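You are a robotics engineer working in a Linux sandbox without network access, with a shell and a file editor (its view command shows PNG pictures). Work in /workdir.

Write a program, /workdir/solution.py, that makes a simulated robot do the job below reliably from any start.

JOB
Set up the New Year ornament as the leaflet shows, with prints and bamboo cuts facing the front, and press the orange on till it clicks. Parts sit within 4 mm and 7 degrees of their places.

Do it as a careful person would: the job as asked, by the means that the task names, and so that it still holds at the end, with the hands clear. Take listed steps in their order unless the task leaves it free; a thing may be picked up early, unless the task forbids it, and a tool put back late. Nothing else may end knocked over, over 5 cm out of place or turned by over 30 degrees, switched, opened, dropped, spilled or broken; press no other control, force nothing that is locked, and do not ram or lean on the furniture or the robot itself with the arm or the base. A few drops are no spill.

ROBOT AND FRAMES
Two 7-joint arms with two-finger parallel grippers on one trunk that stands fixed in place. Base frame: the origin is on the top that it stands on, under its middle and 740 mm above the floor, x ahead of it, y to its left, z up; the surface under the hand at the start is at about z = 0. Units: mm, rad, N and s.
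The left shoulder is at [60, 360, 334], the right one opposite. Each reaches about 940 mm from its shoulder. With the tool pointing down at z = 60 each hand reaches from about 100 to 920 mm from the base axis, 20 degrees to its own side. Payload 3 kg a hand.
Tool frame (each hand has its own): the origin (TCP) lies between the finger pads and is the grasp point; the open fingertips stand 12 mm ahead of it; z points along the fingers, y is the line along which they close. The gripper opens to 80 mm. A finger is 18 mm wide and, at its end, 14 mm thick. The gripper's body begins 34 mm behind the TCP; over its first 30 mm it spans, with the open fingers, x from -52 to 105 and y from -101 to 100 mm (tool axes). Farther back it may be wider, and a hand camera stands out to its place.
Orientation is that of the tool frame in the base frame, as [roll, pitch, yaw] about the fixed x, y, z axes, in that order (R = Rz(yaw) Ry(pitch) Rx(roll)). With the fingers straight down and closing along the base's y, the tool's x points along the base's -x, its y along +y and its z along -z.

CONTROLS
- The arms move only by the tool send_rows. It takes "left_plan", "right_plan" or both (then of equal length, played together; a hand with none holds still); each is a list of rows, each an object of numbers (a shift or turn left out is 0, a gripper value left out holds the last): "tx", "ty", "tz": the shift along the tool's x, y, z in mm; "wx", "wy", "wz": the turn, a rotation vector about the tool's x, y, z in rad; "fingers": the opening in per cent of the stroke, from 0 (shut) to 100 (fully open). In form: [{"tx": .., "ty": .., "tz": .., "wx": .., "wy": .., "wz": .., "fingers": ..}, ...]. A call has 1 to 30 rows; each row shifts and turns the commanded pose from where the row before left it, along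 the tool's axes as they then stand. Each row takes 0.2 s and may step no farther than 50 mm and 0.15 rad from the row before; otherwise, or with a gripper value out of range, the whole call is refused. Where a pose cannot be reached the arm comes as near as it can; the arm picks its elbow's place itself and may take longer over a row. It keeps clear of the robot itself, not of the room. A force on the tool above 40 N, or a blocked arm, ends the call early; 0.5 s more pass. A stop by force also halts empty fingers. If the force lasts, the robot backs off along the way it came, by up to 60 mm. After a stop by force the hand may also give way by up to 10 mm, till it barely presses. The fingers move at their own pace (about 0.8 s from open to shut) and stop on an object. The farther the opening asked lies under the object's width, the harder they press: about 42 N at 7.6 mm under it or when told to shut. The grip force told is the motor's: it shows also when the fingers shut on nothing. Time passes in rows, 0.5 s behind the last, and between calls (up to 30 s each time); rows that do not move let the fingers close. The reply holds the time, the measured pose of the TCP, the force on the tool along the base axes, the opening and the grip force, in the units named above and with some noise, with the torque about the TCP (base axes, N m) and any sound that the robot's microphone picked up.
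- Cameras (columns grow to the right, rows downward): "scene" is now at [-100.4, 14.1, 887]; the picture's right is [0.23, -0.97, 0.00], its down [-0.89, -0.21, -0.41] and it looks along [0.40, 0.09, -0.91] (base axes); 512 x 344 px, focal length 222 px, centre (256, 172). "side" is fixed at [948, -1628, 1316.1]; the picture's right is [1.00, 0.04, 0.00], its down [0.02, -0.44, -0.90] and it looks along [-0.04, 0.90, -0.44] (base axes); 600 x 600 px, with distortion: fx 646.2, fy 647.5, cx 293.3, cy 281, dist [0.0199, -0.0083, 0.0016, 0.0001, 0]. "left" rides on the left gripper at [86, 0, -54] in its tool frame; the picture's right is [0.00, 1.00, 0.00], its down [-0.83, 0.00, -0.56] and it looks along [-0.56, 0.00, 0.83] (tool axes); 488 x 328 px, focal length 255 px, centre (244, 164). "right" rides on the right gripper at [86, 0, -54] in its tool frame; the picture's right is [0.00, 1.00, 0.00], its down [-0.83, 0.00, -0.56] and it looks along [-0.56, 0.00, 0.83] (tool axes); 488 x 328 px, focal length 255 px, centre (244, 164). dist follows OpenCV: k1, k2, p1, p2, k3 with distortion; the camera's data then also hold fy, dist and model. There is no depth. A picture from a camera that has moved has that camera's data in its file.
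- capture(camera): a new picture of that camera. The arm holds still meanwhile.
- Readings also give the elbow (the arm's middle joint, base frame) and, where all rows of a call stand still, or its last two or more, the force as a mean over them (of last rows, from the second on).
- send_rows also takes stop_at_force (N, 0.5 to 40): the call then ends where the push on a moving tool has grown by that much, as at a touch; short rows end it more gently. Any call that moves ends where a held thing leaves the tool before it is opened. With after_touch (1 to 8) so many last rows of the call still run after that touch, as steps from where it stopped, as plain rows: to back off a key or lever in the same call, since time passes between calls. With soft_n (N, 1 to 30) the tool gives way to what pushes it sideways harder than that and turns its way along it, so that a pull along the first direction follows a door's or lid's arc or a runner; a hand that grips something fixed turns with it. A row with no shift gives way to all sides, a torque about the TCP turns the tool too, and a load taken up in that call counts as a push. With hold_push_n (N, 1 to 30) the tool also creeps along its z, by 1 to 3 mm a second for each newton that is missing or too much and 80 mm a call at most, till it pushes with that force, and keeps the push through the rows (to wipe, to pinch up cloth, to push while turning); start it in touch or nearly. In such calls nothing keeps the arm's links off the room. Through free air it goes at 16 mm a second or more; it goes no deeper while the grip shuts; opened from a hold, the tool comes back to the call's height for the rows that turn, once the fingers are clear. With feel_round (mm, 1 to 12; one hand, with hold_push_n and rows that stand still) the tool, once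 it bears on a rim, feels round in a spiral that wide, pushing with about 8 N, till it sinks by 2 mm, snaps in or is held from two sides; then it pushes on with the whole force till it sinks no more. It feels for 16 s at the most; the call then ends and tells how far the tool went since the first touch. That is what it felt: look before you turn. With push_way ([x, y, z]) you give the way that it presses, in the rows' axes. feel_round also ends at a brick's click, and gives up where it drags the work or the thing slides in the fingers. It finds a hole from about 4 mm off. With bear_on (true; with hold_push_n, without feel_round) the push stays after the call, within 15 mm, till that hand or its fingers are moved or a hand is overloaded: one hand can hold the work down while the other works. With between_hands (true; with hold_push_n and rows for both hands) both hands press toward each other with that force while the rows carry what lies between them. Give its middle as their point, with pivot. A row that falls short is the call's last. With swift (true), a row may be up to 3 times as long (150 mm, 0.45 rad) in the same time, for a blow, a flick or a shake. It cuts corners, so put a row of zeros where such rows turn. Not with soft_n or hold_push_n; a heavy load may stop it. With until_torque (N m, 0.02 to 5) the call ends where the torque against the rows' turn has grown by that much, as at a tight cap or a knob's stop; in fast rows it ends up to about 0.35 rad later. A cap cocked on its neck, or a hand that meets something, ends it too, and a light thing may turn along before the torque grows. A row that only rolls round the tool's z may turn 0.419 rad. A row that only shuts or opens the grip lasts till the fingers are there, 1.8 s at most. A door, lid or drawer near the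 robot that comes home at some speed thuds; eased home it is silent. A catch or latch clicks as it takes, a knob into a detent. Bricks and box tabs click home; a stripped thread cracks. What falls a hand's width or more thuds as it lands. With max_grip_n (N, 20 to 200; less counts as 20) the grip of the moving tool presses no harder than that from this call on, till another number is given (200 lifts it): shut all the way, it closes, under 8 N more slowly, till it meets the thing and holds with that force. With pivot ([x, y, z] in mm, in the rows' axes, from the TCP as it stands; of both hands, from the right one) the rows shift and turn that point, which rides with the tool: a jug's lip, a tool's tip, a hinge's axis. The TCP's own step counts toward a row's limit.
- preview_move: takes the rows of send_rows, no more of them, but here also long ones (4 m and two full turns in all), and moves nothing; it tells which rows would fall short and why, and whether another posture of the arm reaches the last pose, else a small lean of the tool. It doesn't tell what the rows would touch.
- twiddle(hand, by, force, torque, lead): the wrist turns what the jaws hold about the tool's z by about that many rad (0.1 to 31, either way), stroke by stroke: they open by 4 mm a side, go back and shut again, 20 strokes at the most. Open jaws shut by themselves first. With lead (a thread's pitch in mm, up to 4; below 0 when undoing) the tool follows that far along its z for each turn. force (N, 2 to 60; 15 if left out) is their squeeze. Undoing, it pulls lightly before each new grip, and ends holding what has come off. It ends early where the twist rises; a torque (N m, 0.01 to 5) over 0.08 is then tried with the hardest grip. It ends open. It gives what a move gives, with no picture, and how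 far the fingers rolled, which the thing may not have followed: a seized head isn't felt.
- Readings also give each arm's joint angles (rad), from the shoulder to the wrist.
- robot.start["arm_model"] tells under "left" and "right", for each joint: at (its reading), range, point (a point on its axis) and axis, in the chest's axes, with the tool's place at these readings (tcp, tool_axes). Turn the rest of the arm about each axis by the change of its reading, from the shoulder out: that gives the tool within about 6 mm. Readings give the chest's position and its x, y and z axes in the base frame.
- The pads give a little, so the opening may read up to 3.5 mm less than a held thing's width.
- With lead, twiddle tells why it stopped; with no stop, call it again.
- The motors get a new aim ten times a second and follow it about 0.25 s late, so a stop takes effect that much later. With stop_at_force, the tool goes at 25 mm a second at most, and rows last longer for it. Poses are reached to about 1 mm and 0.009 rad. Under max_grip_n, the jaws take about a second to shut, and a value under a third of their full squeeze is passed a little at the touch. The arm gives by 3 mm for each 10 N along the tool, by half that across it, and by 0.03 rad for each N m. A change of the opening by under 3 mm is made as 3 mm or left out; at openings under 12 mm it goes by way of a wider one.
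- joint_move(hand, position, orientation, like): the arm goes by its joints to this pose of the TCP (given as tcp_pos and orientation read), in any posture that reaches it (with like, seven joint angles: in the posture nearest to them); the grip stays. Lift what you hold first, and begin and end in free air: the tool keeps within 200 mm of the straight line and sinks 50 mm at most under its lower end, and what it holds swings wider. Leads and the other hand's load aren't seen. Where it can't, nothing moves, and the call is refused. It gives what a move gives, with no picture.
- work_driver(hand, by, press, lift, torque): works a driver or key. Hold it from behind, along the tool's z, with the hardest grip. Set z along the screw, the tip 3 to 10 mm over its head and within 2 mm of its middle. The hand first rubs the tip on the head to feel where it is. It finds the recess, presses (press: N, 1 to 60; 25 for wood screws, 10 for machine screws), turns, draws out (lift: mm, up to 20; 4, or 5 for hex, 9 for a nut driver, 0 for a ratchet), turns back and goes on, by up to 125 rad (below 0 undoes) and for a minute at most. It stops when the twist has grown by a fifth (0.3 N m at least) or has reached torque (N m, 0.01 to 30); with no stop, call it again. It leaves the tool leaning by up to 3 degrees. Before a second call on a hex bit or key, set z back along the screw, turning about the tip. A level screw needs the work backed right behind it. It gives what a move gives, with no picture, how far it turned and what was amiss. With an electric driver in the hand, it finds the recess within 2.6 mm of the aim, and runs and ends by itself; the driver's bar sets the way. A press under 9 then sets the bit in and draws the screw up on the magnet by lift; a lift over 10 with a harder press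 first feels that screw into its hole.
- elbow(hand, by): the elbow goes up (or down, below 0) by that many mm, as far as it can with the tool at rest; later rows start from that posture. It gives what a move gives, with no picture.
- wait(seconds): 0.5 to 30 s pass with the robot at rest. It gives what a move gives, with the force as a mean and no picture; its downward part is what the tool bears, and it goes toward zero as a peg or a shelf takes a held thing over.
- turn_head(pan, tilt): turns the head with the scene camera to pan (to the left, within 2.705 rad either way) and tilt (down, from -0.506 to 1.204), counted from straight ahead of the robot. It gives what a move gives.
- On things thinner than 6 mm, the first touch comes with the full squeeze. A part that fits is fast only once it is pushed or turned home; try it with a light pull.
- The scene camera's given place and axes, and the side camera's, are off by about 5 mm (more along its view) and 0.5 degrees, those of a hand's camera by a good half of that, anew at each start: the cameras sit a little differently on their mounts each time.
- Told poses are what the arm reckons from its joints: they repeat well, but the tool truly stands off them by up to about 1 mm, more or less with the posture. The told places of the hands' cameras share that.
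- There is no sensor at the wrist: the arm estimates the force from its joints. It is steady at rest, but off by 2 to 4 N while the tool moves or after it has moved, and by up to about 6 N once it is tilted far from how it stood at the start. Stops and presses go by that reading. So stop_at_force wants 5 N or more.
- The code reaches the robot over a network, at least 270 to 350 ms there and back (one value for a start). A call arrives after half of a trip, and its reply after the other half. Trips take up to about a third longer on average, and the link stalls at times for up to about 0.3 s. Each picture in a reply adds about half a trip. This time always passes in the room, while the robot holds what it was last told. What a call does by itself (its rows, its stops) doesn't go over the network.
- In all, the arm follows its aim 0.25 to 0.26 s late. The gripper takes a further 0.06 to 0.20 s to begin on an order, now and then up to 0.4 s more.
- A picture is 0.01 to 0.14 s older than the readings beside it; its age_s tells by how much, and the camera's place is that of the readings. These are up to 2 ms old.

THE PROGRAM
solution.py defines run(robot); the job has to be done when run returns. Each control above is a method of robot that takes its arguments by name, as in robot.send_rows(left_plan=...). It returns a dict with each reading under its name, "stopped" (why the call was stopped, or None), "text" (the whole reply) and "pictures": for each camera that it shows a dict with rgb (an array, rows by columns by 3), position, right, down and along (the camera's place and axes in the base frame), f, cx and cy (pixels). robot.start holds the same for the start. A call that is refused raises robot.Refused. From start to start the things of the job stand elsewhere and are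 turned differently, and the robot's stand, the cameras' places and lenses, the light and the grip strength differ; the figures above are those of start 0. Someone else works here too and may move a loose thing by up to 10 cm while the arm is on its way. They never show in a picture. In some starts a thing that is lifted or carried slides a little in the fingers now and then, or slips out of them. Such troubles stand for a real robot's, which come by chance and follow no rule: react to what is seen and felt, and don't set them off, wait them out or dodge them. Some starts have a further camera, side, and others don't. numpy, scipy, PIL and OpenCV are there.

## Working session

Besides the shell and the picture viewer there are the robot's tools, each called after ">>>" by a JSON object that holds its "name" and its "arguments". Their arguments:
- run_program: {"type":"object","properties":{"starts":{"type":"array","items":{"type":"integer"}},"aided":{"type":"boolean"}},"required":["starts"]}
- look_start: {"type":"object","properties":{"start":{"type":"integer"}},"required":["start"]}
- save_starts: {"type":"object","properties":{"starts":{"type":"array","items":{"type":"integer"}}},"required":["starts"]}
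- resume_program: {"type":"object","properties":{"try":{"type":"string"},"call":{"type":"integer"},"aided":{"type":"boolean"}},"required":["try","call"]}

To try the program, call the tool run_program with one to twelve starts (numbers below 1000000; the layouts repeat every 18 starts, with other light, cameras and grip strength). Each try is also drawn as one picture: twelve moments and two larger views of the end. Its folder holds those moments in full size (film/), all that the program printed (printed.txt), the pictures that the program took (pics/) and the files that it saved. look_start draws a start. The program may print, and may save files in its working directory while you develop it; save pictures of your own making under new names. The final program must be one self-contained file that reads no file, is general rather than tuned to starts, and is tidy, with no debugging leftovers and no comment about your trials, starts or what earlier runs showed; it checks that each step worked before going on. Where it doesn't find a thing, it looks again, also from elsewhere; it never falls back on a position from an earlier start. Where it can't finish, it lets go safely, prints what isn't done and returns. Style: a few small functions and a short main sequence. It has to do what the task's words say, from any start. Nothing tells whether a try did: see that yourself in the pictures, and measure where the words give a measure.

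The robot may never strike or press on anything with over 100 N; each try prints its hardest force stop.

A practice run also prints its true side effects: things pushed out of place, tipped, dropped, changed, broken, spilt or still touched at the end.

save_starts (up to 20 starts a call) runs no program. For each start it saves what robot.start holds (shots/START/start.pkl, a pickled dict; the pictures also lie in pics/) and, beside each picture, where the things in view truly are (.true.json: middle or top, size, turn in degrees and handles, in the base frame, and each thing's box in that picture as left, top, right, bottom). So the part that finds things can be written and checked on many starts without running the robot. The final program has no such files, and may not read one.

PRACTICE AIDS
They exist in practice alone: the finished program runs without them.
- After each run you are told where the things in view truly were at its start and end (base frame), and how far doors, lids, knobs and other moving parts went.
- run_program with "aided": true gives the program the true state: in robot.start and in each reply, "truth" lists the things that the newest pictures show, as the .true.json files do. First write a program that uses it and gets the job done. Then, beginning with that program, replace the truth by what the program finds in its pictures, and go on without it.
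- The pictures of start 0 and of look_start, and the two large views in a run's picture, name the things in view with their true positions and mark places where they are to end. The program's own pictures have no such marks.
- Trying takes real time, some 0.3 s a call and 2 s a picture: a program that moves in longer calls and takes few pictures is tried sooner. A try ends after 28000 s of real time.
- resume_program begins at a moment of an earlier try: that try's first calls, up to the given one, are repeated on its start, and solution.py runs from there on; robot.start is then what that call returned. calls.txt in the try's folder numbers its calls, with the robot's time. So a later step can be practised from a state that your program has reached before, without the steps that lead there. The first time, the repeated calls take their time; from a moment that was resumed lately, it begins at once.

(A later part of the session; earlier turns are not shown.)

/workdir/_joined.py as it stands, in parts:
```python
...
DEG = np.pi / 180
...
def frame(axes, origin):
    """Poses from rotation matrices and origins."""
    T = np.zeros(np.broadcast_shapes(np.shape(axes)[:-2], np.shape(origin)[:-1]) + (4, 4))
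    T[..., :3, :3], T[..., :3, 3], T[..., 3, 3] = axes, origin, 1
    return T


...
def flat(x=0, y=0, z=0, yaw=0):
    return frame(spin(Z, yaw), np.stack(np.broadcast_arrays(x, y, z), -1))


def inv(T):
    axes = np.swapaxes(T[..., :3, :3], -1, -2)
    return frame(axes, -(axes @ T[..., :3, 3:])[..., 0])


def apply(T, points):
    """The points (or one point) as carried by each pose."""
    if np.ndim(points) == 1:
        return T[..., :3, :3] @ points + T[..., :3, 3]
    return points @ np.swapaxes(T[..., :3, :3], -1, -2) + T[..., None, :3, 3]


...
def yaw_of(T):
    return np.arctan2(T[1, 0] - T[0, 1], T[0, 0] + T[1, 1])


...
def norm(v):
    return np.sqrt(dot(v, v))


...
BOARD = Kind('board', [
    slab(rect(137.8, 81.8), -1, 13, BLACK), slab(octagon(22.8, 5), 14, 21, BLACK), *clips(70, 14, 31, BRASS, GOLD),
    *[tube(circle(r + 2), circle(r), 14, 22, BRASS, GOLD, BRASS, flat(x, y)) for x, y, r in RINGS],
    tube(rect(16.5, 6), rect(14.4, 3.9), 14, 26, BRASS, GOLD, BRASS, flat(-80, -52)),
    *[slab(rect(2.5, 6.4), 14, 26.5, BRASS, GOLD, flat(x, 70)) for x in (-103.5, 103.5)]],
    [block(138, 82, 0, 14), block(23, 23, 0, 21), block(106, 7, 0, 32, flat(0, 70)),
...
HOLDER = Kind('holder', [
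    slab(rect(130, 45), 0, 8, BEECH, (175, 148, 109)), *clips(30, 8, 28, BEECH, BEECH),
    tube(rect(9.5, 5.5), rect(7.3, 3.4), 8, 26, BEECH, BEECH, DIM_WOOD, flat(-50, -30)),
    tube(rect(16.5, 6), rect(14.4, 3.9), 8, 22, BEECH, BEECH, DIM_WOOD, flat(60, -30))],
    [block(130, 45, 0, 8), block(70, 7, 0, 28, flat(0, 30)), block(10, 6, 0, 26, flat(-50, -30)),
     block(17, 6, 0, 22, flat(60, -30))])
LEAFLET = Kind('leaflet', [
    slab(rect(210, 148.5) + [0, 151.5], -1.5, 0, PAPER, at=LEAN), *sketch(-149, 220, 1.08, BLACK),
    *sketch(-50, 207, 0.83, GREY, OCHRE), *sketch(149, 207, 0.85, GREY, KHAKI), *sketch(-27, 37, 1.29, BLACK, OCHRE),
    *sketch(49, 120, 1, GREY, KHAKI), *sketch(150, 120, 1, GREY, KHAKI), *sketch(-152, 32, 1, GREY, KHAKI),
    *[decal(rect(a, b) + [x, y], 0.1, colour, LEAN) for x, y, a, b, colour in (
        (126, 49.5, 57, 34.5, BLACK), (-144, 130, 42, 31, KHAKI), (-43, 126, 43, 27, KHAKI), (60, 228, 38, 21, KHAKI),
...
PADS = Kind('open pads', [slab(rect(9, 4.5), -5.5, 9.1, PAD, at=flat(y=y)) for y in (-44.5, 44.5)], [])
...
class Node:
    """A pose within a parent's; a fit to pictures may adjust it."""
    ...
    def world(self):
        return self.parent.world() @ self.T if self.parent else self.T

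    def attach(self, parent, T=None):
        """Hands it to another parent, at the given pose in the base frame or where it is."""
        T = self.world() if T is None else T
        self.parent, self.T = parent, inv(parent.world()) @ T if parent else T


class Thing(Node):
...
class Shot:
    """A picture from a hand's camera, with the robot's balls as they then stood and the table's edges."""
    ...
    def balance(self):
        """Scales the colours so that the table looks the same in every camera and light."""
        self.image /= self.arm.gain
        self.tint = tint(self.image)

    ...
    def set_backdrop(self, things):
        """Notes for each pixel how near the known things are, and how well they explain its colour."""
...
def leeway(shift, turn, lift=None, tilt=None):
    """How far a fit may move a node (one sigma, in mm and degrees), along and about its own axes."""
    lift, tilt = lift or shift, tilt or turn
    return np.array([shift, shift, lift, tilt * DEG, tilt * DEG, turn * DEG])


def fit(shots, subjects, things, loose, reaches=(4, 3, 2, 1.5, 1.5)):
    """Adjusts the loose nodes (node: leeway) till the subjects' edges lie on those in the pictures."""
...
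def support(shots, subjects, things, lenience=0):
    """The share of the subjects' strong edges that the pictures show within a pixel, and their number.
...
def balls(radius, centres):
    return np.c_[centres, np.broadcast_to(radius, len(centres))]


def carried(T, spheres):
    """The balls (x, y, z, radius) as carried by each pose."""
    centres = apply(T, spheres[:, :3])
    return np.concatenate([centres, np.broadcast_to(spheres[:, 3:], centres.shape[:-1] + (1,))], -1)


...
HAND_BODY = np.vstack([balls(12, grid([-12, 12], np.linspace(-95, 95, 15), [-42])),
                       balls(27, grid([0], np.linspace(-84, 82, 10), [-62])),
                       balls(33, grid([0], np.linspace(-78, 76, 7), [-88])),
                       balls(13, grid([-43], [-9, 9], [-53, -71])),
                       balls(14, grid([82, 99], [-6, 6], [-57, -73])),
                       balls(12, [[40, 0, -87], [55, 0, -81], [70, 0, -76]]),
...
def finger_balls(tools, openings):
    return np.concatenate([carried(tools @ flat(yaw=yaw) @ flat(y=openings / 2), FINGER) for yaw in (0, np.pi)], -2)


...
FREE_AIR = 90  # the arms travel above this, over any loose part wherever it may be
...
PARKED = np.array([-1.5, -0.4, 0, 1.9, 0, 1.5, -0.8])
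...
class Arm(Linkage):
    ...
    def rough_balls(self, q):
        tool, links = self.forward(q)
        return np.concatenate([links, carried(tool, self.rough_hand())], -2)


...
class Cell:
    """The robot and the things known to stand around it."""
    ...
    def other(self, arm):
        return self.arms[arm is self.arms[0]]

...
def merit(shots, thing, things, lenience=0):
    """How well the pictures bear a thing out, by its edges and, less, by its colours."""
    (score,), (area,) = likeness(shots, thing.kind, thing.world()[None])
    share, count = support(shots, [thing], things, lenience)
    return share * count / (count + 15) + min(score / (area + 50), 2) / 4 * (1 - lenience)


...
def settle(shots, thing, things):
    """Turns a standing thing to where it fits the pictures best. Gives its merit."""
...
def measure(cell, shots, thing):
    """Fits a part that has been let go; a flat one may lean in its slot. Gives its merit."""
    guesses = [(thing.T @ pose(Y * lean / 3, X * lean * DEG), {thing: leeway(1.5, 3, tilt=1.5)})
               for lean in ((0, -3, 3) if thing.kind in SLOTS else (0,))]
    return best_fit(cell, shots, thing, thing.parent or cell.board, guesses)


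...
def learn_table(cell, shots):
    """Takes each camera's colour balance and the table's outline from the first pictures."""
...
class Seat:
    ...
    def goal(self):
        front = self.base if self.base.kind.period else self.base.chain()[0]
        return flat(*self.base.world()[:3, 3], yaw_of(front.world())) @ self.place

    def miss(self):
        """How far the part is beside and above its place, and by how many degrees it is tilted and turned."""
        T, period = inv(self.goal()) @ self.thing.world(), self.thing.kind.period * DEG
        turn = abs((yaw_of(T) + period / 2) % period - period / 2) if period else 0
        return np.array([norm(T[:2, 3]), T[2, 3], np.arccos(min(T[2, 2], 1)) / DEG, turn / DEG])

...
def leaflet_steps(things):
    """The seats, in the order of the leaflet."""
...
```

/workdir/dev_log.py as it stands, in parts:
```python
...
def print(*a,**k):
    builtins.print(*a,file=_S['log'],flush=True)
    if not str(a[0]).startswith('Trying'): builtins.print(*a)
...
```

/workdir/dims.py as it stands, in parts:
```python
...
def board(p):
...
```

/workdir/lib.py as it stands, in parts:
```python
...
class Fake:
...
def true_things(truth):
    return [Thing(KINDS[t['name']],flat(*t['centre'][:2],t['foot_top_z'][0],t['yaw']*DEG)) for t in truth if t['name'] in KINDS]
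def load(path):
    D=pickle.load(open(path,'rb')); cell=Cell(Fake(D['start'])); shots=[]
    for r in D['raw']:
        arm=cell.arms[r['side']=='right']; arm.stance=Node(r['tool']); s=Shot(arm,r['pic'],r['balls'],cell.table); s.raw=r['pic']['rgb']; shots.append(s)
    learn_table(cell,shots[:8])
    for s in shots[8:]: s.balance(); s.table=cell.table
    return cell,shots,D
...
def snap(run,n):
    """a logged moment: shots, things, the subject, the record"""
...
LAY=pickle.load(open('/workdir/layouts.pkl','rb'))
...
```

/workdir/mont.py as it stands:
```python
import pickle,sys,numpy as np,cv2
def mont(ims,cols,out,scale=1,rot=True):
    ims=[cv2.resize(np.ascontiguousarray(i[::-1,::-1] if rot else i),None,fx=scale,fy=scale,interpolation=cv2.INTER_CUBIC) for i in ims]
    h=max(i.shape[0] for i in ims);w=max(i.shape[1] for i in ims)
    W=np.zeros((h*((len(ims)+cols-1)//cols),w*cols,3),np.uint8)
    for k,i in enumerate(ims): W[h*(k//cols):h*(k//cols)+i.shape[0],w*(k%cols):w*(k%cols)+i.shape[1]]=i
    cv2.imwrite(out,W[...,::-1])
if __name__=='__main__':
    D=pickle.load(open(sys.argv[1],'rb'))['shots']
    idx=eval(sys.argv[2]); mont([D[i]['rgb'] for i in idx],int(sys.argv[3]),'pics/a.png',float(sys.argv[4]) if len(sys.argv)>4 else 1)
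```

```bash
cd /workdir && cat src/c_parts* src/d_vision*
```

```text
# ---------------------------------------------------------------- the things

PAD, BIRCH = (55, 55, 55), (215, 199, 160)
TABLE, BLACK, INK, WHITE, PAPER = (190, 165, 125), (51, 51, 51), (58, 52, 46), (209, 210, 206), (205, 206, 203)
GOLD, BRASS, GILT, RED, ORANGE = (190, 155, 72), (74, 58, 30), (210, 164, 77), (185, 60, 55), (195, 116, 48)
WOOD, BEECH, DIM_WOOD, BROWN = (187, 168, 130), (160, 133, 97), (128, 113, 86), (140, 110, 75)
STRAW, ROPE, CREAM, SHADE = (160, 134, 85), (85, 72, 44), (196, 186, 153), (82, 68, 50)
GREEN, PINE, LEAF, CUT, PITH = (75, 129, 62), (46, 62, 43), (58, 95, 54), (218, 215, 172), (180, 172, 122)
GREY, KHAKI, OCHRE, SEPIA, BLUSH = (90, 89, 89), (155, 140, 95), (105, 82, 45), (95, 80, 68), (232, 201, 196)
UPRIGHT = pose(turn=(np.pi / 2, 0, 0))
LEAN = pose((0, -96.3, 0), (62 * DEG, 0, 0))
POLES = ((0, 6, 92), (-5.3, -3.1, 74), (5.3, -3.1, 60))
RINGS = ((-100, 18, 19), (100, 18, 19), (80, -50, 17))
BOARD_CORNERS = np.c_[rect(138, 82), [8] * 4]
ALL_ROUND, ACROSS, ALONG = range(0, 360, 10), (0, 180), (90, 270)


class Kind:
    """A mesh, its blocks, and its holds: (point, width, headings of the hand, dislike).

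    `period` is the turn in degrees after which it looks the same, 0 for a round thing; `yaws` are the ways
    it may face."""

    def __init__(self, name, skins, blocks, holds=(), period=360, yaws=None):
        self.name, self.skins, self.blocks, self.holds, self.period = name, skins, blocks, holds, period
        self.shape, self.yaws = Shape(*skins), np.array(yaws or range(0, period or 1, 15)) * DEG

    def resting(self, axes):
        """The poses in which the thing, turned so, just touches the floor with its middle over the origin."""
        lowest = (axes[..., 2, :] @ self.shape.corners.T).min(-1)
        return frame(axes, -axes @ self.shape.middle * [1, 1, 0] - lowest[..., None] * Z)


def joined(members):
    """One kind for a group of (kind, pose). It stands for the first of them."""
    skins = [(apply(T, points), colours) for kind, T in members for points, colours in kind.skins]
    return Kind(members[0][0].name, skins, []) if members[1:] else members[0][0]


def clips(y, low, high, side, top):
    return [slab(rect(10, 1.7), low, high, side, top, flat(x, y + k)) for x in (-60, 60) for k in (-4.8, 4.8)]


def turned(colour, radii, heights):
    """A round thing with a dark hole under it, as wide as the first radius."""
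    hole = (0, 8, np.multiply(colour, 0.2)), (radii[0] - 1.2, 8, np.multiply(colour, 0.45))
    return lathe(*hole, *[(r, z, colour) for r, z in zip(radii, heights)], n=40)


def pole(x, y, z):
    outer, inner = circle(5.3, 16), circle(3.3, 16)
    return loft((outer, 28, GREEN), (outer, z + 1.6 * outer[:, 1], CUT), (inner, z + 1.6 * inner[:, 1], PITH),
                (inner * 0, z, PITH), at=flat(x, y))


def label(r, half_angle, low, high, colour):
    """A patch on the barrel's front."""
    return loft(*[(-np.vstack([arc(r, half_angle, 9), arc(15, half_angle, 9)[::-1]]), z, colour) for z in (low, high)])


def greeting():
    """The two signs on the plaque."""
    half = np.array([(5.6, 16.4), (5.6, 22.3), (8, 21), (9.3, 23), (6, 26.2),
                     (9, 26.5), (9, 29), (7.6, 29.3), (8, 34.8)])
    strokes = [np.vstack([half, half[::-1] * [-1, 1]]), [(-5, 55.8), (-3.6, 57.5), (-7.4, 60.9), (-8.9, 59.2)],
               rect(6, 6.5) + [2.5, 54], rect(8.5, 1.25) + [0.5, 43.45], rect(1.3, 5.05) + [-5.5, 49.75]]
    gaps = [rect(1.3, 4) + [0.4, 54.7], rect(0.95, 4.15) + [5.05, 53.75]]
    return [decal(line, 2.6, INK, UPRIGHT) for line in strokes] + [decal(line, 2.7, BIRCH, UPRIGHT) for line in gaps]


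def sketch(x, y, size, board, screen=None):
    """One of the leaflet's drawings of the board, perhaps with the screen on it."""
    corners = np.array([[-39, -3], [23, -17], [40, 3], [-24, 17], [-16, 10], [32, 2], [32, 35], [-16, 44]])
    lower, upper = np.split(corners * size + [x, y], 2)
    return [decal(lower, 0.1, board, LEAN)] + ([decal(upper, 0.2, screen, LEAN)] if screen else [])


def hold_on_poles(heading):
    across = spin(Z, heading * DEG)[:, 1]
    offsets = np.array(POLES) @ across
    middle = 56 * Z + across * (offsets.max() + offsets.min()) / 2
    return middle, np.ptp(offsets) + 10.4, [heading], (heading % 60 > 0) / 2


BOARD = Kind('board', [
    slab(rect(137.8, 81.8), -1, 13, BLACK), slab(octagon(22.8, 5), 14, 21, BLACK), *clips(70, 14, 31, BRASS, GOLD),
    *[tube(circle(r + 2), circle(r), 14, 22, BRASS, GOLD, BRASS, flat(x, y)) for x, y, r in RINGS],
    tube(rect(16.5, 6), rect(14.4, 3.9), 14, 26, BRASS, GOLD, BRASS, flat(-80, -52)),
    *[slab(rect(2.5, 6.4), 14, 26.5, BRASS, GOLD, flat(x, 70)) for x in (-103.5, 103.5)]],
    [block(138, 82, 0, 14), block(23, 23, 0, 21), block(106, 7, 0, 32, flat(0, 70)),
     block(17, 6, 0, 27, flat(-80, -52)), *[drum(r + 2, 0, 22, flat(x, y)) for x, y, r in RINGS]],
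    [((0, 0, 27.5), 45.6, ACROSS + ALONG, 0)])
HOLDER = Kind('holder', [
    slab(rect(130, 45), 0, 8, BEECH, (175, 148, 109)), *clips(30, 8, 28, BEECH, BEECH),
    tube(rect(9.5, 5.5), rect(7.3, 3.4), 8, 26, BEECH, BEECH, DIM_WOOD, flat(-50, -30)),
    tube(rect(16.5, 6), rect(14.4, 3.9), 8, 22, BEECH, BEECH, DIM_WOOD, flat(60, -30))],
    [block(130, 45, 0, 8), block(70, 7, 0, 28, flat(0, 30)), block(10, 6, 0, 26, flat(-50, -30)),
     block(17, 6, 0, 22, flat(60, -30))])
LEAFLET = Kind('leaflet', [
    slab(rect(210, 148.5) + [0, 151.5], -1.5, 0, PAPER, at=LEAN), *sketch(-149, 220, 1.08, BLACK),
    *sketch(-50, 207, 0.83, GREY, OCHRE), *sketch(149, 207, 0.85, GREY, KHAKI), *sketch(-27, 37, 1.29, BLACK, OCHRE),
    *sketch(49, 120, 1, GREY, KHAKI), *sketch(150, 120, 1, GREY, KHAKI), *sketch(-152, 32, 1, GREY, KHAKI),
    *[decal(rect(a, b) + [x, y], 0.1, colour, LEAN) for x, y, a, b, colour in (
        (126, 49.5, 57, 34.5, BLACK), (-144, 130, 42, 31, KHAKI), (-43, 126, 43, 27, KHAKI), (60, 228, 38, 21, KHAKI),
        (48, 197, 46, 9, GREY))], decal(octagon(21, 7) + [126, 49], 0.2, KHAKI, LEAN)],
    [block(215, 152, -60, 6, LEAN @ flat(0, 150)), block(215, 60, 0, 170, flat(0, 45))], yaws=range(-135, -40, 10))
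FOOT = Kind('foot', [
    tube(octagon(27, 7.6), octagon(24.5, 6.2), 0, 44, WOOD, WOOD, DIM_WOOD), slab(octagon(24.5, 6.2), 0, 0.2, SHADE),
    *[slab(circle(7, 16) + [0, 22], 26, 27.1, SHADE, at=flat(yaw=k * np.pi / 2) @ UPRIGHT) for k in range(4)]],
    [block(27, 27, 0, 44, corner=8)], [((0, 0, 30), 54, ACROSS + ALONG, 0)], period=90)
SCREEN = Kind('screen', [
    slab(rect(99.9, 1.9), 0, 124.9, SEPIA, INK), decal(rect(97.7, 60) + [0, 62.4], 2, GILT, UPRIGHT),
    decal(circle(12.2, 16) + [64.3, 102.2], 2.1, RED, UPRIGHT)],
    [block(100, 2, 0, 125)], [((-32, 0, 106), 4, [0], 0), ((32, 0, 106), 4, [180], 0), ((0, 0, 106), 4, ACROSS, 3)])
TRAY = Kind('tray', [
    loft((octagon(0, 0), 0, WOOD), (octagon(22.8, 5), 0, DIM_WOOD), (octagon(22.8, 5), 7.3, DIM_WOOD),
         (octagon(26, 6), 7.3, WOOD), (octagon(50, 16), 7.3, WOOD), (octagon(50, 16), 25, WOOD),
         (octagon(47, 14.2), 25, DIM_WOOD), (octagon(47, 14.2), 11, BEECH), (octagon(0, 0), 11, BEECH)),
    lathe((45, 11.2, RED), (38, 11.2, WHITE), (0, 11.2, WHITE), n=4),
    slab(circle(6, 16), 11, 21.5, WOOD, at=flat(0, -5)),
    tube(rect(9.5, 5.5), rect(7.35, 3.45), 11, 29, (135, 50, 45), RED, (110, 35, 35), flat(0, 38))],
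    [block(50, 50, 8, 25, corner=22, wall=3), block(50, 50, 8, 11, corner=22), drum(6, 0, 21.5, flat(0, -5)),
     block(9.5, 5.5, 11, 29, flat(0, 38)), block(22.8, 22.8, 0, 8, corner=8)],
    [((0, -5, 25.5), 12, ALL_ROUND, 0.5), ((0, -48.5, 25.5), 3, ACROSS, 0), ((-48.5, 0, 25.5), 3, ALONG, 0),
     ((48.5, 0, 25.5), 3, ALONG, 0), ((0, 0, -2), 45.6, ACROSS + ALONG, 10)])
LARGE = Kind('large mochi', [
    turned(WHITE, (7.7, 22, 26.9, 29, 28, 26.9, 23.6, 17.9, 10, 5, 5, 4, 0),
           (0, 0, 1.8, 6.5, 14.4, 18.7, 22.6, 25.2, 25.7, 25.7, 32.2, 33.8, 33.8))],
    [drum(29, 0, 26), drum(5, 0, 34)], [((0, 0, 20), 58, ALL_ROUND, 0)], period=0)
FAN = Kind('fan', [
    slab(np.vstack([[0, 40], arc(56, 58 * DEG) + [0, 50]]), -1.6, 1.6, RED, at=UPRIGHT), slab(rect(5.9, 2), 0, 50, INK),
    slab(circle(11, 16) + [0, 89], 1, 1.7, GILT, at=UPRIGHT)],
    [block(6, 2, 0, 60), block(30, 1.5, 55, 106), block(48, 1.5, 68, 96)],
    [((0, 0, 88), 3, ACROSS, 0), ((0, 0, 37), 12, ALONG, 10)])
SMALL = Kind('small mochi', [
    turned(WHITE, (6.7, 17.6, 21.1, 22.9, 22.1, 21.1, 18.5, 14.2, 8, 3.5, 3.5, 2.5, 0),
           (0, 0, 1.8, 5.5, 12.2, 15.6, 18.7, 20.9, 21.2, 21.2, 27.6, 29, 29))],
    [drum(23, 0, 22), drum(4, 0, 29)], [((0, 0, 17), 46, ALL_ROUND, 0)], period=0)
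FRUIT = Kind('orange', [
    turned(ORANGE, (4.7, 7.6, 11.2, 14.1, 15.5, 14.7, 12.6, 9, 3.6, 0),
           (0, 0, 2.5, 6.1, 11, 15.9, 19.6, 22.7, 24.4, 24.5))],
    [drum(15, 0, 25)], [((0, 0, 16.5), 30, ALL_ROUND, 0)], period=0)
FRUIT.shape.colours[FRUIT.shape.faces[..., 2].min(1) > 24] = LEAF  # without edges, as it may point any way
TUB = Kind('tub', [
    lathe((0, 0, STRAW), (16.9, 0, STRAW), (17.2, 12.1, ROPE), (17.2, 15.5, STRAW), (17.2, 25.1, ROPE),
          (17.2, 28.5, STRAW), (17.1, 33.8, STRAW), (13.7, 33.8, ROPE), (12.8, 5, (46, 37, 23)), (0, 5, ROPE))],
    [drum(17, 0, 34)], [((0, 0, 30), 34, ALL_ROUND, 0)], period=0)
BAMBOO = Kind('bamboo', [slab(circle(11.5), 0, 28, PINE), *[pole(*p) for p in POLES]],
              [drum(11.5, 0, 36), *[drum(5.2, 0, z + 8, flat(x, y)) for x, y, z in POLES]],
              [hold_on_poles(heading) for heading in ALL_ROUND])
BARREL = Kind('barrel', [
    lathe((0, 0, CREAM), (14.8, 0, CREAM), (15.9, 10, BROWN), (15.9, 11.8, CREAM), (16.2, 21, CREAM),
          (15.5, 32.7, BROWN), (15.5, 34.7, CREAM), (15, 36, CREAM), (0, 36, CREAM)),
    label(16.4, 36 * DEG, 12.8, 32.2, RED), label(16.6, 21 * DEG, 17, 28.5, BLUSH)],
    [drum(16, 0, 36)], [((0, 0, 30), 32, ALL_ROUND, 0)])
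PLAQUE = Kind('plaque', [slab(rect(12.9, 2.5), 0, 66, BIRCH, WOOD), *greeting()],
              [block(13, 2.5, 0, 66)], [((0, 0, 52), 26, ALONG, 0), ((0, 0, 52), 5, ACROSS, 0)])
PADS = Kind('open pads', [slab(rect(9, 4.5), -5.5, 9.1, PAD, at=flat(y=y)) for y in (-44.5, 44.5)], [])
SLOTS = {SCREEN: flat(0, 30, 8), FAN: flat(-50, -30, 8), PLAQUE: flat(60, -30, 8)}
SHEETS = SCREEN, FAN  # they cannot stand by themselves


class Node:
    """A pose within a parent's; a fit to pictures may adjust it."""

    def __init__(self, T=np.eye(4), parent=None):
        self.T, self.parent = T, parent

    def chain(self):
        return (self.parent.chain() if self.parent else []) + [self]

    def world(self):
        return self.parent.world() @ self.T if self.parent else self.T

    def attach(self, parent, T=None):
        """Hands it to another parent, at the given pose in the base frame or where it is."""
        T = self.world() if T is None else T
        self.parent, self.T = parent, inv(parent.world()) @ T if parent else T


class Thing(Node):
    def __init__(self, kind, T=np.eye(4), parent=None):
        super().__init__(T, parent)
        self.kind, self.shape, self.name, self.lost = kind, kind.shape, kind.name, False

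    def blocks(self):
        return [(self.world() @ T, *rest) for T, *rest in self.kind.blocks]

    def centre(self):
        return apply(self.world(), self.shape.middle)

    def standing(self):
        """Whether it is in its place or upright on the table."""
        return bool(self.parent) or self.T[2, 2] > np.cos(4 * DEG) and self.T[2, 3] < 4
# ---------------------------------------------------------------- pictures

def tint(rgb):
    """Brightness and two hues, in units of their usual scatter."""
    r, g, b = np.moveaxis(np.log(np.maximum(np.float32(rgb), 0) + 14), -1, 0)
    hues = 4 * np.arcsinh(7.5 * (r - g) - 0.67), 3.5 * np.arcsinh(5.3 * b - 2.65 * (r + g) + 1.33)
    return np.stack([1.6 * (r + g + b), *hues], -1)


def agreement(a, b):
    """Log likelihood that two tints are of one colour."""
    return np.maximum(-dot(a - b, a - b) / 2, -4)


class Shot:
    """A picture from a hand's camera, with the robot's balls as they then stood and the table's edges."""

    def __init__(self, arm, picture, robot_balls, table):
        self.arm, self.stance, self.balls, self.table = arm, arm.stance, robot_balls, table
        self.f, self.centre = picture['f'], np.array([picture['cx'], picture['cy']]) - 0.5
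        self.image = cv2.GaussianBlur(picture['rgb'].astype(np.float32), (0, 0), 0.5)
        self.size = np.array(self.image.shape[1::-1])

    def balance(self):
        """Scales the colours so that the table looks the same in every camera and light."""
        self.image /= self.arm.gain
        self.tint = tint(self.image)

    def exposed(self, colours):
        """Colours as this camera can show them."""
        return np.minimum(colours, 253 / self.arm.gain)

    def pad_colour(self):
        """The colour of the open fingers' pads, which stay dark where the table is overexposed."""
        pads = grid((7, 9, 11), (-49, -47, -45, 45, 47, 49), (3, 5, 7))
        u, v = self.pixels(apply(inv(self.arm.mount.T), pads)).astype(int).T
        return np.median(self.image[v, u], 0)

    def camera(self):
        return self.stance.T @ self.arm.mount.T

    def view(self, thing):
        return inv(self.camera()) @ thing.world()

    def pixels(self, points):
        return points[..., :2] / np.maximum(points[..., 2:], 1) * self.f + self.centre

    def rays(self, pixels):
        return np.c_[(pixels - self.centre) / self.f, np.ones(len(pixels))]

    def within(self, pixels):
        return ((pixels > 3) & (pixels < self.size - 4)).all(-1)

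    def trace(self, rays, things):
        """Depth and colour of what each ray meets; NaN where the colour is not known."""
        camera, along = self.camera(), unit(rays)
        depth = -camera[2, 3] / np.minimum(rays @ camera[2, :3], -1e-3)
        spot = apply(camera, rays * depth[:, None])
        colour = np.where(on_table(self.table, spot)[:, None], TABLE, np.nan)
        for thing in things:
            view, shape = self.view(thing), thing.shape
            near = np.flatnonzero(norm(np.cross(along, apply(view, shape.middle))) < shape.radius)
            if len(near):
                faces = apply(view, shape.faces.reshape(-1, 3)).reshape(-1, 3, 3)
                front = np.flatnonzero(dot(shape.normals @ view[:3, :3].T, faces[:, 0]) < -1e-3)
                which, nearness = cast(faces[front], rays[near])
                hit = nearness * depth[near] > 1
                met = front[which[hit]]
                depth[near[hit]] = 1 / nearness[hit]
                colour[near[hit]] = shape.lit(met, shape.normals[met] @ thing.world()[2, :3])
        spheres = carried(inv(camera), self.balls)
        spheres = spheres[(norm(spheres[:, :3]) > spheres[:, 3] + 30) & (spheres[:, 2] > 0)].astype(np.float32)
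        ahead = along.astype(np.float32) @ spheres[:, :3].T
        inside = (spheres[:, 3] + 1.5) ** 2 - dot(spheres[:, :3], spheres[:, :3]) + ahead ** 2
        robot = np.where((inside > 0) & (ahead > 0), ahead - np.sqrt(abs(inside)), np.inf)
        robot = robot.min(1, initial=np.inf) * along[:, 2]
        colour[robot < depth] = np.nan
        return np.minimum(depth, robot), colour

    def outline(self, thing, things):
        """Points on the edges that a thing should show, their directions, and the colour steps across them."""
        view, shape = self.view(thing), thing.shape
        ends = apply(view, shape.ends.reshape(-1, 3)).reshape(-1, 2, 3)
        facing = dot(shape.sides @ view[:3, :3].T, ends.mean(1)[:, None]) < 0
        edges = np.flatnonzero(facing.any(1) & shape.marked | (facing[:, 0] != facing[:, 1]))
        lengths = norm(ends[edges, 1] - ends[edges, 0]) / np.maximum(ends[edges, :, 2].mean(1), 80) * self.f
        run, step = np.r_[0, np.cumsum(lengths)], max(2, lengths.sum() / 1200)
        marks = np.arange(step / 2, run[-1], step)
        k = np.searchsorted(run, marks) - 1
        first, way = shape.ends[edges[k], 0], np.diff(shape.ends[edges[k]], axis=1)[:, 0]
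        points, way = first + way * ((marks - run[k]) / lengths[k])[:, None], unit(way)
        seen, pixels, normals = self.project(thing, points, way)
        keep = self.within(pixels) & (seen[:, 2] > 25)
        points, way, seen, pixels, normals = (a[keep] for a in (points, way, seen, pixels, normals))
        depth, colour = self.trace(self.rays(np.vstack([pixels + k * normals for k in (0, -0.7, 0.7)])), things)
        keep, (_, before, after) = np.split(depth, 3)[0] > seen[:, 2] - 0.6, np.split(self.exposed(colour), 3)
        return points[keep], way[keep], (after - before)[keep]

    def project(self, thing, points, way):
        """Edge points in the camera's frame, their pixels, and the edges' normals in the picture."""
        view = self.view(thing)
        seen, pixels = apply(view, points), self.pixels(apply(view, points))
        return seen, pixels, unit(self.pixels(apply(view, points + 0.1 * way)) - pixels) @ [[0, -1], [1, 0]]

    def seek(self, pixels, normals, steps, reach, lenience=0.45):
        """How far along each normal the picture has an edge, and how clearly (0 to 1).

        An edge with other colours than expected, as beside a shadow, counts by the share `lenience`."""
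        s, rows = np.arange(-np.ceil(reach) - 1, np.ceil(reach) + 1.1, 0.5), np.arange(len(pixels))
        line, side = pixels[:, None] + normals[:, None] * s[:, None], (normals @ [[0, 1], [-1, 0]])[:, None]
        profile = sum(cv2.remap(self.image, np.float32(line + k * side), None, cv2.INTER_CUBIC) for k in (-1, 0, 1)) / 3
        slope, s = profile[:, 2:] - profile[:, :-2], s[2:-2]
        expected = np.maximum(dot(slope, unit(steps)[:, None]), lenience * norm(slope))
        answer = np.where(norm(steps)[:, None] > 45, expected, norm(slope))
        left, middle, right = answer[:, :-2], answer[:, 1:-1], answer[:, 2:]
        peaks = np.where((middle >= left) & (middle > right), middle, 0) * np.exp(-(s / reach) ** 2 / 2)
        best = peaks.argmax(1)
        a, b, c, strength = left[rows, best], middle[rows, best], right[rows, best], peaks[rows, best]
        offset = s[best] + np.clip((a - c) / np.minimum(a - 2 * b + c, -1e-6), -1, 1) / 4
        return offset, np.clip(strength / 25, 0, 1) * (strength > 4)

    def edge_match(self, thing, things, poses):
        """For each pose near the thing's present one, how well its edges would lie on those in the picture."""
        points, way, steps = (a[::2] for a in self.outline(thing, things))
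        if not len(points):
            return np.zeros(len(poses))
        normals, soft = self.project(thing, points, way)[2], cv2.GaussianBlur(self.image, (0, 0), 1.2)
        pixels = self.pixels(apply(inv(self.camera()) @ poses, points))
        before, after = (cv2.remap(soft, np.float32(pixels + k * normals), None, cv2.INTER_LINEAR) for k in (-1.5, 1.5))
        answer = np.fmax(dot(after - before, unit(steps)), norm(after - before) / 2)
        return (np.clip(answer, 0, 25) * self.within(pixels)).sum(1) / (len(points) + 40)

    def bare_table(self):
        """The points of the table's plane that nothing of the robot hides, and their colours."""
        pixels = grid(*(range(8, n - 8, 6) for n in self.size))
        depth, colour = self.trace(self.rays(pixels), [])
        free = ~np.isnan(colour[:, 0])
        u, v = pixels[free].astype(int).T
        return apply(self.camera(), self.rays(pixels[free]) * depth[free, None]), cv2.blur(self.image, (7, 7))[v, u]

    def set_backdrop(self, things):
        """Notes for each pixel how near the known things are, and how well they explain its colour."""
        columns, rows = self.size // 4
        depth, colour = self.trace(self.rays(grid(range(rows), range(columns))[:, ::-1] * 4 + 1.5), things)
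        self.depth, colour = (cv2.resize(np.float32(a).reshape(rows, columns, -1), tuple(self.size.tolist()),
                                         interpolation=cv2.INTER_NEAREST) for a in (depth, colour))
        fits = [agreement(self.tint, tint(self.exposed(colour * k))) - abs(k - 1) for k in (1.15, 1, 0.8, 0.62)]
        self.explained = np.nan_to_num(np.max(fits, 0), nan=-0.5)

    def strangeness(self, points):
        """How badly the backdrop explains the pixels around the points (0 to 4); NaN where they are out of view."""
        seen = apply(inv(self.camera()), points)
        pixels = self.pixels(seen)
        u, v = np.clip(pixels, 0, self.size - 1).astype(int).T
        in_view = self.within(pixels) & (seen[:, 2] > 25) & (seen[:, 2] < self.depth[v, u] + 6)
        return np.where(in_view, -cv2.blur(self.explained, (9, 9))[v, u], np.nan)

    def likeness(self, kind, poses, dots):
        """For each pose, how much better the thing explains the colours than the backdrop, and its area in view."""
        shape, views = kind.shape, np.float32(inv(self.camera()) @ poses)
        score, area = np.zeros((2, len(poses)))
        middle = apply(views, shape.middle)
        which = np.flatnonzero((abs(middle[:, :2]) < middle[:, 2:] * self.size / 2 / self.f + shape.radius).all(1))
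        normals = shape.normals[shape.dot_faces[:dots]]
        tints = tint(self.exposed(shape.lit(shape.dot_faces[:dots], np.linspace(-1, 1, 21)[:, None])))
        for part in np.array_split(which, len(which) * dots // 200000 + 1):
            eyes, points = inv(views[part])[:, :3, 3], apply(views[part], np.float32(shape.dots[:dots]))
            pixels, depth = self.pixels(points), np.maximum(points[..., 2], 60)
            u, v = np.moveaxis(np.clip(pixels + 0.5, 0, self.size - 1).astype(int), -1, 0)
            shown = shape.shown[((eyes - shape.middle) @ shape.SIDES.T).argmax(1), :dots] & self.within(pixels)
            shown &= (depth > 60) & (depth < self.depth[v, u] + 6)
            facing = np.maximum(eyes @ normals.T - dot(normals, shape.dots[:dots]), 0)
            facing *= facing > 0.2 * depth  # a glancing view shows reflections
            weight = shown * facing * shape.area / dots * self.f ** 2 / (depth * depth * depth)
            expected = tints[(poses[part, 2, :3] @ normals.T * 10 + 10.5).astype(int), np.arange(dots)]
            gain = agreement(self.tint[v, u], expected) - self.explained[v, u]
            score[part], area[part] = (weight * gain).sum(1), weight.sum(1)
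        return score, area


def on_table(table, points):
    return (points[:, :2] @ table[:, :2].T + table[:, 2] < 0).all(1)


def leeway(shift, turn, lift=None, tilt=None):
    """How far a fit may move a node (one sigma, in mm and degrees), along and about its own axes."""
    lift, tilt = lift or shift, tilt or turn
    return np.array([shift, shift, lift, tilt * DEG, tilt * DEG, turn * DEG])


def fit(shots, subjects, things, loose, reaches=(4, 3, 2, 1.5, 1.5)):
    """Adjusts the loose nodes (node: leeway) till the subjects' edges lie on those in the pictures."""
    nodes, outlines = list(loose), {}
    before, sigma = [inv(node.T) for node in nodes], np.concatenate(list(loose.values()))
    for turn, reach in enumerate(reaches):
        slopes, offsets, weights = [np.zeros((0, len(sigma)))], [[]], [[]]
        for shot, thing in itertools.product(shots, subjects):
            if turn == 0 or reaches[turn - 1] > 3:
                outlines[shot, thing] = shot.outline(thing, things)
            points, way, steps = outlines[shot, thing]
            if not len(points):
                continue
            seen, pixels, normals = shot.project(thing, points, way)
            offset, weight = shot.seek(pixels, normals, steps, reach)
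            pull = np.c_[normals, -dot(normals, seen[:, :2]) / seen[:, 2]] * shot.f / seen[:, 2:]
            slope = np.zeros((len(points), len(nodes), 6))
            for sign, chain in ((1, thing.chain()), (-1, (shot.stance, shot.arm.mount))):
                T = inv(shot.camera())
                for node in chain:
                    T = T @ node.T
                    if node in loose:
                        levers = np.cross(seen - T[:3, 3], pull)
                        slope[:, nodes.index(node)] += sign * np.c_[pull @ T[:3, :3], levers @ T[:3, :3]]
            slopes.append(slope.reshape(len(points), -1))
            offsets.append(offset)
            weights.append(weight * 80 / (80 + weight.sum()))  # a mesh's flaws are common to all its points
        J, offset, weight = map(np.concatenate, (slopes, offsets, weights))
        moved, change = np.concatenate([twist(T @ node.T) for T, node in zip(before, nodes)]), np.zeros(len(sigma))
        for scale in reach / np.array([1.5, 2, 3, 4, 4]):
            W = J.T * weight / (1 + ((offset - J @ change) / scale) ** 2)
            change = np.linalg.solve(W @ J + np.diag(sigma ** -2), W @ offset - moved / sigma ** 2)
        for node, step in zip(nodes, change.reshape(-1, 2, 3)):
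            node.T = node.T @ pose(*step)


def support(shots, subjects, things, lenience=0):
    """The share of the subjects' strong edges that the pictures show within a pixel, and their number.

    With lenience all edges count, whatever their colours."""
    found = expected = 0
    for shot, thing in itertools.product(shots, subjects):
        points, way, steps = shot.outline(thing, things)
        strong = (norm(steps) > 45) | (lenience > 0)
        if strong.any():
            _, pixels, normals = shot.project(thing, points[strong], way[strong])
            offset, weight = shot.seek(pixels, normals, steps[strong], 1.5, lenience)
            found, expected = found + ((abs(offset) < 1) & (weight > 0.2)).sum(), expected + strong.sum()
    return found / max(expected, 1), expected
```

```bash
cd /workdir && cat > rp.py <<'EOF'
"""shots of a final-build run, with the cameras calibrated"""
from lib import *
class Run:
    def __init__(s,run):
        run='runs/'+run; s.pics=dict(sorted((int(f.split('/')[-1].split('_')[0]),f) for f in glob.glob(run+'/pics/*.json') if '/000_' not in f))
        n=int(run.split('start')[1]); s.cell=cell=Cell(Fake(pickle.load(open(f'shots/{n}/start.pkl','rb')))); s.MS=[a.mount.T.copy() for a in cell.arms]
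        shots=[s.shot(k,raw=True) for k in list(s.pics)[:16]]
        learn_table(cell,shots[:8])
        for t in shots[8:]: t.balance(); t.table=cell.table
        things=true_things(LAY[n%18]); board=[t for t in things if t.kind is BOARD][0]
        pads, close = Thing(PADS, flat(z=5000)), [copy.copy(shot) for shot in shots[:8]]
        for t in close: t.stance=pads
        loose={board:leeway(4,2,.05,.02),**{a.mount:leeway(4,.5) for a in cell.arms}}
        fit(shots,[board],things,loose,(8,6,4,3,2)); loose|={t.stance:leeway(.5,.07) for t in shots}
        fit(shots+close,[board,pads],things+[pads],loose,(7,5,3,2,1.5,1.5))
        cell.things,cell.board=things,board; cell.holder,cell.leaflet=[[t for t in things if t.kind is k][0] for k in(HOLDER,LEAFLET)]; cell.floor=FREE_AIR
        s.seats=leaflet_steps(things)
    def done(s,n,T=None):
        if T is not None: s.cell.board.T=T
        for seat in s.seats[:n]: seat.thing.attach(seat.base,seat.goal())
    def tool(s,k):
        f=s.pics[k]; c=json.load(open(f)); return frame(Rotation.from_matrix(np.transpose([c[k] for k in('right','down','along')])).as_matrix(),c['position'])@inv(s.MS['right' in f]),c,s.cell.arms['right' in f]
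    def shot(s,k,raw=False,width=80.):
        cell=s.cell; tool,c,arm=s.tool(k); arm.stance=Node(tool)
        sp=[carried(tool,HAND_BODY),finger_balls(tool,width),cell.other(arm).rough_balls(PARKED),balls(60,[[0,0,20],[0,0,90]])]+[balls(80,np.linspace(a.points[0]*[1,1,0],a.points[0],5)) for a in cell.arms]
        for j in (k-1,k+1):
            if j in s.pics: sp.append(carried(s.tool(j)[0],HAND_BODY))
        c['rgb']=cv2.imread(s.pics[k][:-4]+'png')[...,::-1].copy(); t=Shot(arm,c,np.vstack(sp),cell.table)
        if not raw: t.balance()
        return t
EOF
echo ok
```

```text
ok
```

>>> {"name": "save_starts", "arguments": {"starts": [200,201,202,203,204,205,206,207,208,209,210,211]}}

```text
shots/200: start.pkl, pics/000_scene.true.json, pics/000_right.true.json, pics/000_left.true.json, pics/000_side.true.json
shots/201: start.pkl, pics/000_scene.true.json, pics/000_right.true.json, pics/000_left.true.json, pics/000_side.true.json
shots/202: start.pkl, pics/000_scene.true.json, pics/000_right.true.json, pics/000_left.true.json, pics/000_side.true.json
shots/203: start.pkl, pics/000_scene.true.json, pics/000_right.true.json, pics/000_left.true.json, pics/000_side.true.json
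shots/204: start.pkl, pics/000_scene.true.json, pics/000_right.true.json, pics/000_left.true.json, pics/000_side.true.json
shots/205: start.pkl, pics/000_scene.true.json, pics/000_right.true.json, pics/000_left.true.json, pics/000_side.true.json
shots/206: start.pkl, pics/000_scene.true.json, pics/000_right.true.json, pics/000_left.true.json, pics/000_side.true.json
shots/207: start.pkl, pics/000_scene.true.json, pics/000_right.true.json, pics/000_left.true.json, pics/000_side.true.json
shots/208: start.pkl, pics/000_scene.true.json, pics/000_right.true.json, pics/000_left.true.json, pics/000_side.true.json
shots/209: start.pkl, pics/000_scene.true.json, pics/000_right.true.json, pics/000_left.true.json, pics/000_side.true.json
shots/210: start.pkl, pics/000_scene.true.json, pics/000_right.true.json, pics/000_left.true.json, pics/000_side.true.json
shots/211: start.pkl, pics/000_scene.true.json, pics/000_right.true.json, pics/000_left.true.json, pics/000_side.true.json
```

```bash
cd /workdir && export OMP_NUM_THREADS=1 OPENBLAS_NUM_THREADS=1 && cat > t160.py <<'EOF'
from rp import *
R=Run('043_start201'); cell=R.cell
R.done(2,flat(387,47,0,2*DEG))
scr=R.seats[1]
# the screen's lean through the run
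ks=list(R.pics)
for k in [k for k in ks if 195<k]:
    s=R.shot(k); scr.thing.attach(scr.base,scr.goal()); B=cell.board.T
    if support([s],[scr.thing],cell.things)[1]<100: continue
    m=measure(cell,[s],scr.thing); T=inv(scr.goal())@scr.thing.world()
    print(k,'%.2f mid %.1f'%(m,apply(T,scr.thing.shape.middle)[1]),end=' | '); cell.board.T=B
    if k>480: break
print()
R.done(10,flat(387,47,0,2*DEG)); seat=R.seats[9]; t=seat.thing
for ks in ([626,627],[626],[627],[666]):
    t.attach(seat.base,seat.goal()); shots=[R.shot(k,width=30 if k==626 else 80) for k in ks]
    m=measure(cell,shots,t); print(ks,'measure %.2f'%m,seat.miss(),end=' '); m=settle(shots,t,cell.things); print('settle %.2f'%m,seat.miss())
EOF
python t160.py &
cat > t161.py <<'EOF'
from lib import *
import re
out=[]
for f in sorted(glob.glob('runs/*/log.txt'))[::-1]:
    run=f.split('/')[1]
    for l in open(f):
        if 'bamboo verify' in l:
            n=int(l.split()[0])
            try: shots,things,t,D=snap(run,n)
            except Exception as e: continue
            board=[x for x in things if x.kind is BOARD][0]
            for s in shots: s.set_backdrop([o for o in things if o is not t])
            y0=yaw_of(inv(board.T)@t.T)/DEG; m0=merit(shots,t,things); T0=t.T; m=settle(shots,t,things); y=yaw_of(inv(board.T)@t.T)/DEG
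            print(run,n,len(shots),'%.2f %.1f -> %.2f %.1f moved %.1f'%(m0,y0,m,y,norm((T0-t.T)[:3,3])),'*' if abs(y)>4 else '',flush=True); out.append(1)
    if len(out)>70: break
EOF
python t161.py > o161.txt; wait; awk '{print $1,$2,$3,$4,$5,$7,$8,$10,$11}' o161.txt | sed 's/_start/:/' | paste - - - | head -30
```

```text
203 0.30 mid 0.3 | 209 0.19 mid 0.9 | 210 0.28 mid -0.5 | 215 0.32 mid -0.0 | 220 0.88 mid -0.3 | 225 0.54 mid -0.4 | 226 0.85 mid -0.3 | 255 0.33 mid -0.4 | 260 0.59 mid 0.0 | 261 0.68 mid -0.4 | 264 0.66 mid 0.1 | 265 0.67 mid -0.5 | 270 0.68 mid 1.5 | 271 0.65 mid -0.2 | 276 0.79 mid 1.4 | 277 0.85 mid 0.8 | 305 0.71 mid 4.0 | 310 0.55 mid 4.4 | 314 0.56 mid 3.9 | 320 0.44 mid 1.3 | 326 1.09 mid 3.8 | 349 1.16 mid 3.3 | 356 1.00 mid 3.4 | 357 1.08 mid 1.7 | 360 0.97 mid 3.3 | 361 1.00 mid 1.7 | 365 0.84 mid 3.5 | 366 0.99 mid 1.7 | 371 1.09 mid 3.3 | 372 0.93 mid 1.7 | 393 1.20 mid 3.0 | 401 1.15 mid 3.2 | 402 1.02 mid 3.4 | 405 0.97 mid 3.3 | 406 1.04 mid 3.4 | 410 0.80 mid 2.6 | 411 1.03 mid 3.4 | 416 1.14 mid 3.1 | 417 1.06 mid 3.4 | 443 1.08 mid 3.7 | 449 0.72 mid 3.6 | 450 0.66 mid 2.1 | 453 0.51 mid 3.2 | 454 0.64 mid 1.8 | 458 0.54 mid 2.7 | 459 0.62 mid 1.1 | 467 1.00 mid 3.7 | 468 0.73 mid 2.4 | 492 0.69 mid 1.8 | 
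[626, 627] measure 0.51 [0.83 0.17 0.9  4.69] settle 1.27 [ 1.48  0.17  0.   35.45]
[626] measure 0.68 [ 2.26 -0.33  1.22  2.86] settle 1.45 [ 1.43 -0.33  0.   35.57]
[627] measure 0.55 [ 0.56 -0.03  0.88  0.7 ] settle 0.89 [ 2.06 -0.03  0.   34.1 ]
[666] measure 0.45 [1.24 0.16 0.36 3.72] settle 1.33 [ 1.05  0.16  0.   35.84]
037:176 111 2 1.34 -1.3 1.34 -1.9 0.3 	037:176 122 2 1.28 -0.9 1.28 -0.2 1.0 	037:174 111 2 1.44 0.2 1.43 0.2 0.3 
037:174 130 2 1.33 -0.6 1.33 -0.8 0.1 	037:173 108 2 1.21 0.2 1.21 0.4 0.1 	037:173 119 2 1.45 -0.4 1.44 0.2 0.5 
037:172 103 2 1.29 0.0 1.28 0.1 0.3 	037:172 114 2 1.26 -0.7 1.26 -0.9 0.1 	037:169 121 2 1.34 -0.4 1.34 -1.1 0.8 
037:169 140 2 1.38 -1.2 1.37 -1.4 0.1 	037:165 108 2 1.25 -0.7 1.24 -1.0 0.2 	037:165 119 2 1.33 -0.3 1.33 -0.3 0.4 
037:164 106 2 1.31 -1.1 1.30 -1.0 0.2 	037:164 120 2 1.26 -0.7 1.26 -1.1 0.3 	037:163 103 2 1.32 0.0 1.32 -0.1 0.1 
037:163 114 2 1.42 -1.3 1.41 -0.9 0.5 	037:162 122 2 1.35 -1.3 1.35 -1.4 0.2 	037:162 133 2 1.22 -0.8 1.21 -1.0 0.1 
037:161 109 2 1.33 0.7 1.34 1.2 0.1 	037:161 123 2 1.32 0.2 1.33 -0.0 0.2 	037:160 108 2 1.22 0.1 1.17 -0.1 0.5 
037:160 131 2 1.19 -1.2 1.19 -1.4 0.4 	037:159 103 2 1.24 0.3 1.26 0.9 0.6 	037:159 114 2 1.33 -1.3 1.33 -0.6 0.6 
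036:158 109 2 1.31 -0.1 1.32 0.3 0.6 	036:158 120 2 1.28 -1.5 1.29 -1.7 0.0 	036:157 133 2 1.33 -0.6 1.32 -0.4 0.5 
036:157 144 2 1.35 0.1 1.35 0.5 0.5 	036:156 126 2 1.33 0.7 1.32 0.6 0.1 	036:156 137 2 1.33 -0.5 1.33 -0.5 0.2 
036:155 111 2 1.24 0.1 1.24 0.3 0.1 	036:155 122 2 1.45 1.4 1.44 2.1 0.7 	036:154 114 2 1.30 0.3 1.30 0.1 0.2 
036:154 125 2 1.31 -0.9 1.31 -1.2 0.1 	036:153 103 2 1.40 0.2 1.39 -0.1 0.5 	036:153 114 2 1.32 -1.1 1.32 -1.4 0.3 
036:152 103 2 1.25 -0.0 1.26 -0.4 0.8 	036:152 114 2 1.27 -0.0 1.28 0.1 0.4 	036:151 141 2 1.18 -1.0 1.18 -1.0 0.3 
036:151 160 2 1.09 -1.2 1.10 -1.9 0.5 	036:150 106 2 1.32 -0.5 1.32 -1.0 0.4 	036:150 117 2 1.44 -0.3 1.45 -0.3 0.4 
036:149 103 2 1.31 0.4 1.31 0.6 0.3 	036:149 114 2 1.26 0.0 1.27 0.1 0.4 	036:148 103 2 1.43 0.8 1.43 0.2 0.6 
036:148 114 2 1.40 -0.2 1.39 -0.2 0.0 	036:147 108 2 1.36 0.1 1.36 -0.7 0.3 	036:147 119 1 1.38 -1.5 1.41 -1.9 0.6 
035:146 135 2 1.29 -1.3 1.26 -1.4 0.2 	035:146 149 2 1.30 -0.0 1.30 0.0 0.2 	035:145 103 2 1.30 -0.6 1.32 -1.1 0.3 
035:145 114 2 1.43 -0.9 1.43 -1.1 0.2 	035:144 113 2 1.33 -0.2 1.32 -0.3 0.0 	035:144 132 2 1.38 -0.9 1.39 -1.3 0.1 
035:143 190 2 1.33 0.5 1.33 0.7 0.3 	035:143 204 2 1.43 -0.1 1.42 0.5 0.7 	035:142 103 2 1.35 0.2 1.34 -0.1 0.7 
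035:142 114 2 1.19 -1.3 1.19 -1.2 0.3 	035:141 104 2 1.22 -0.2 1.22 0.1 0.2 	035:141 115 2 1.36 -1.0 1.37 -0.3 0.6 
035:140 112 2 1.21 0.7 1.22 0.9 0.3 	035:140 123 2 1.42 -1.5 1.42 -1.3 0.6 	035:139 103 2 1.33 -0.4 1.34 -0.4 0.1 
035:139 114 2 1.37 0.3 1.39 0.5 0.1 	035:137 108 2 1.32 -0.1 1.32 -0.1 0.1 	035:137 119 2 1.45 -0.5 1.45 -0.4 0.3 
035:136 104 2 1.25 0.6 1.25 0.1 0.5 	035:136 115 2 1.30 -1.3 1.32 -1.6 0.2 	035:135 106 2 1.35 -0.3 1.34 0.5 0.5 
035:135 117 2 1.40 -1.2 1.40 -1.3 0.2 	034:128 41 2 1.20 0.0 1.17 0.5 0.5 	
```

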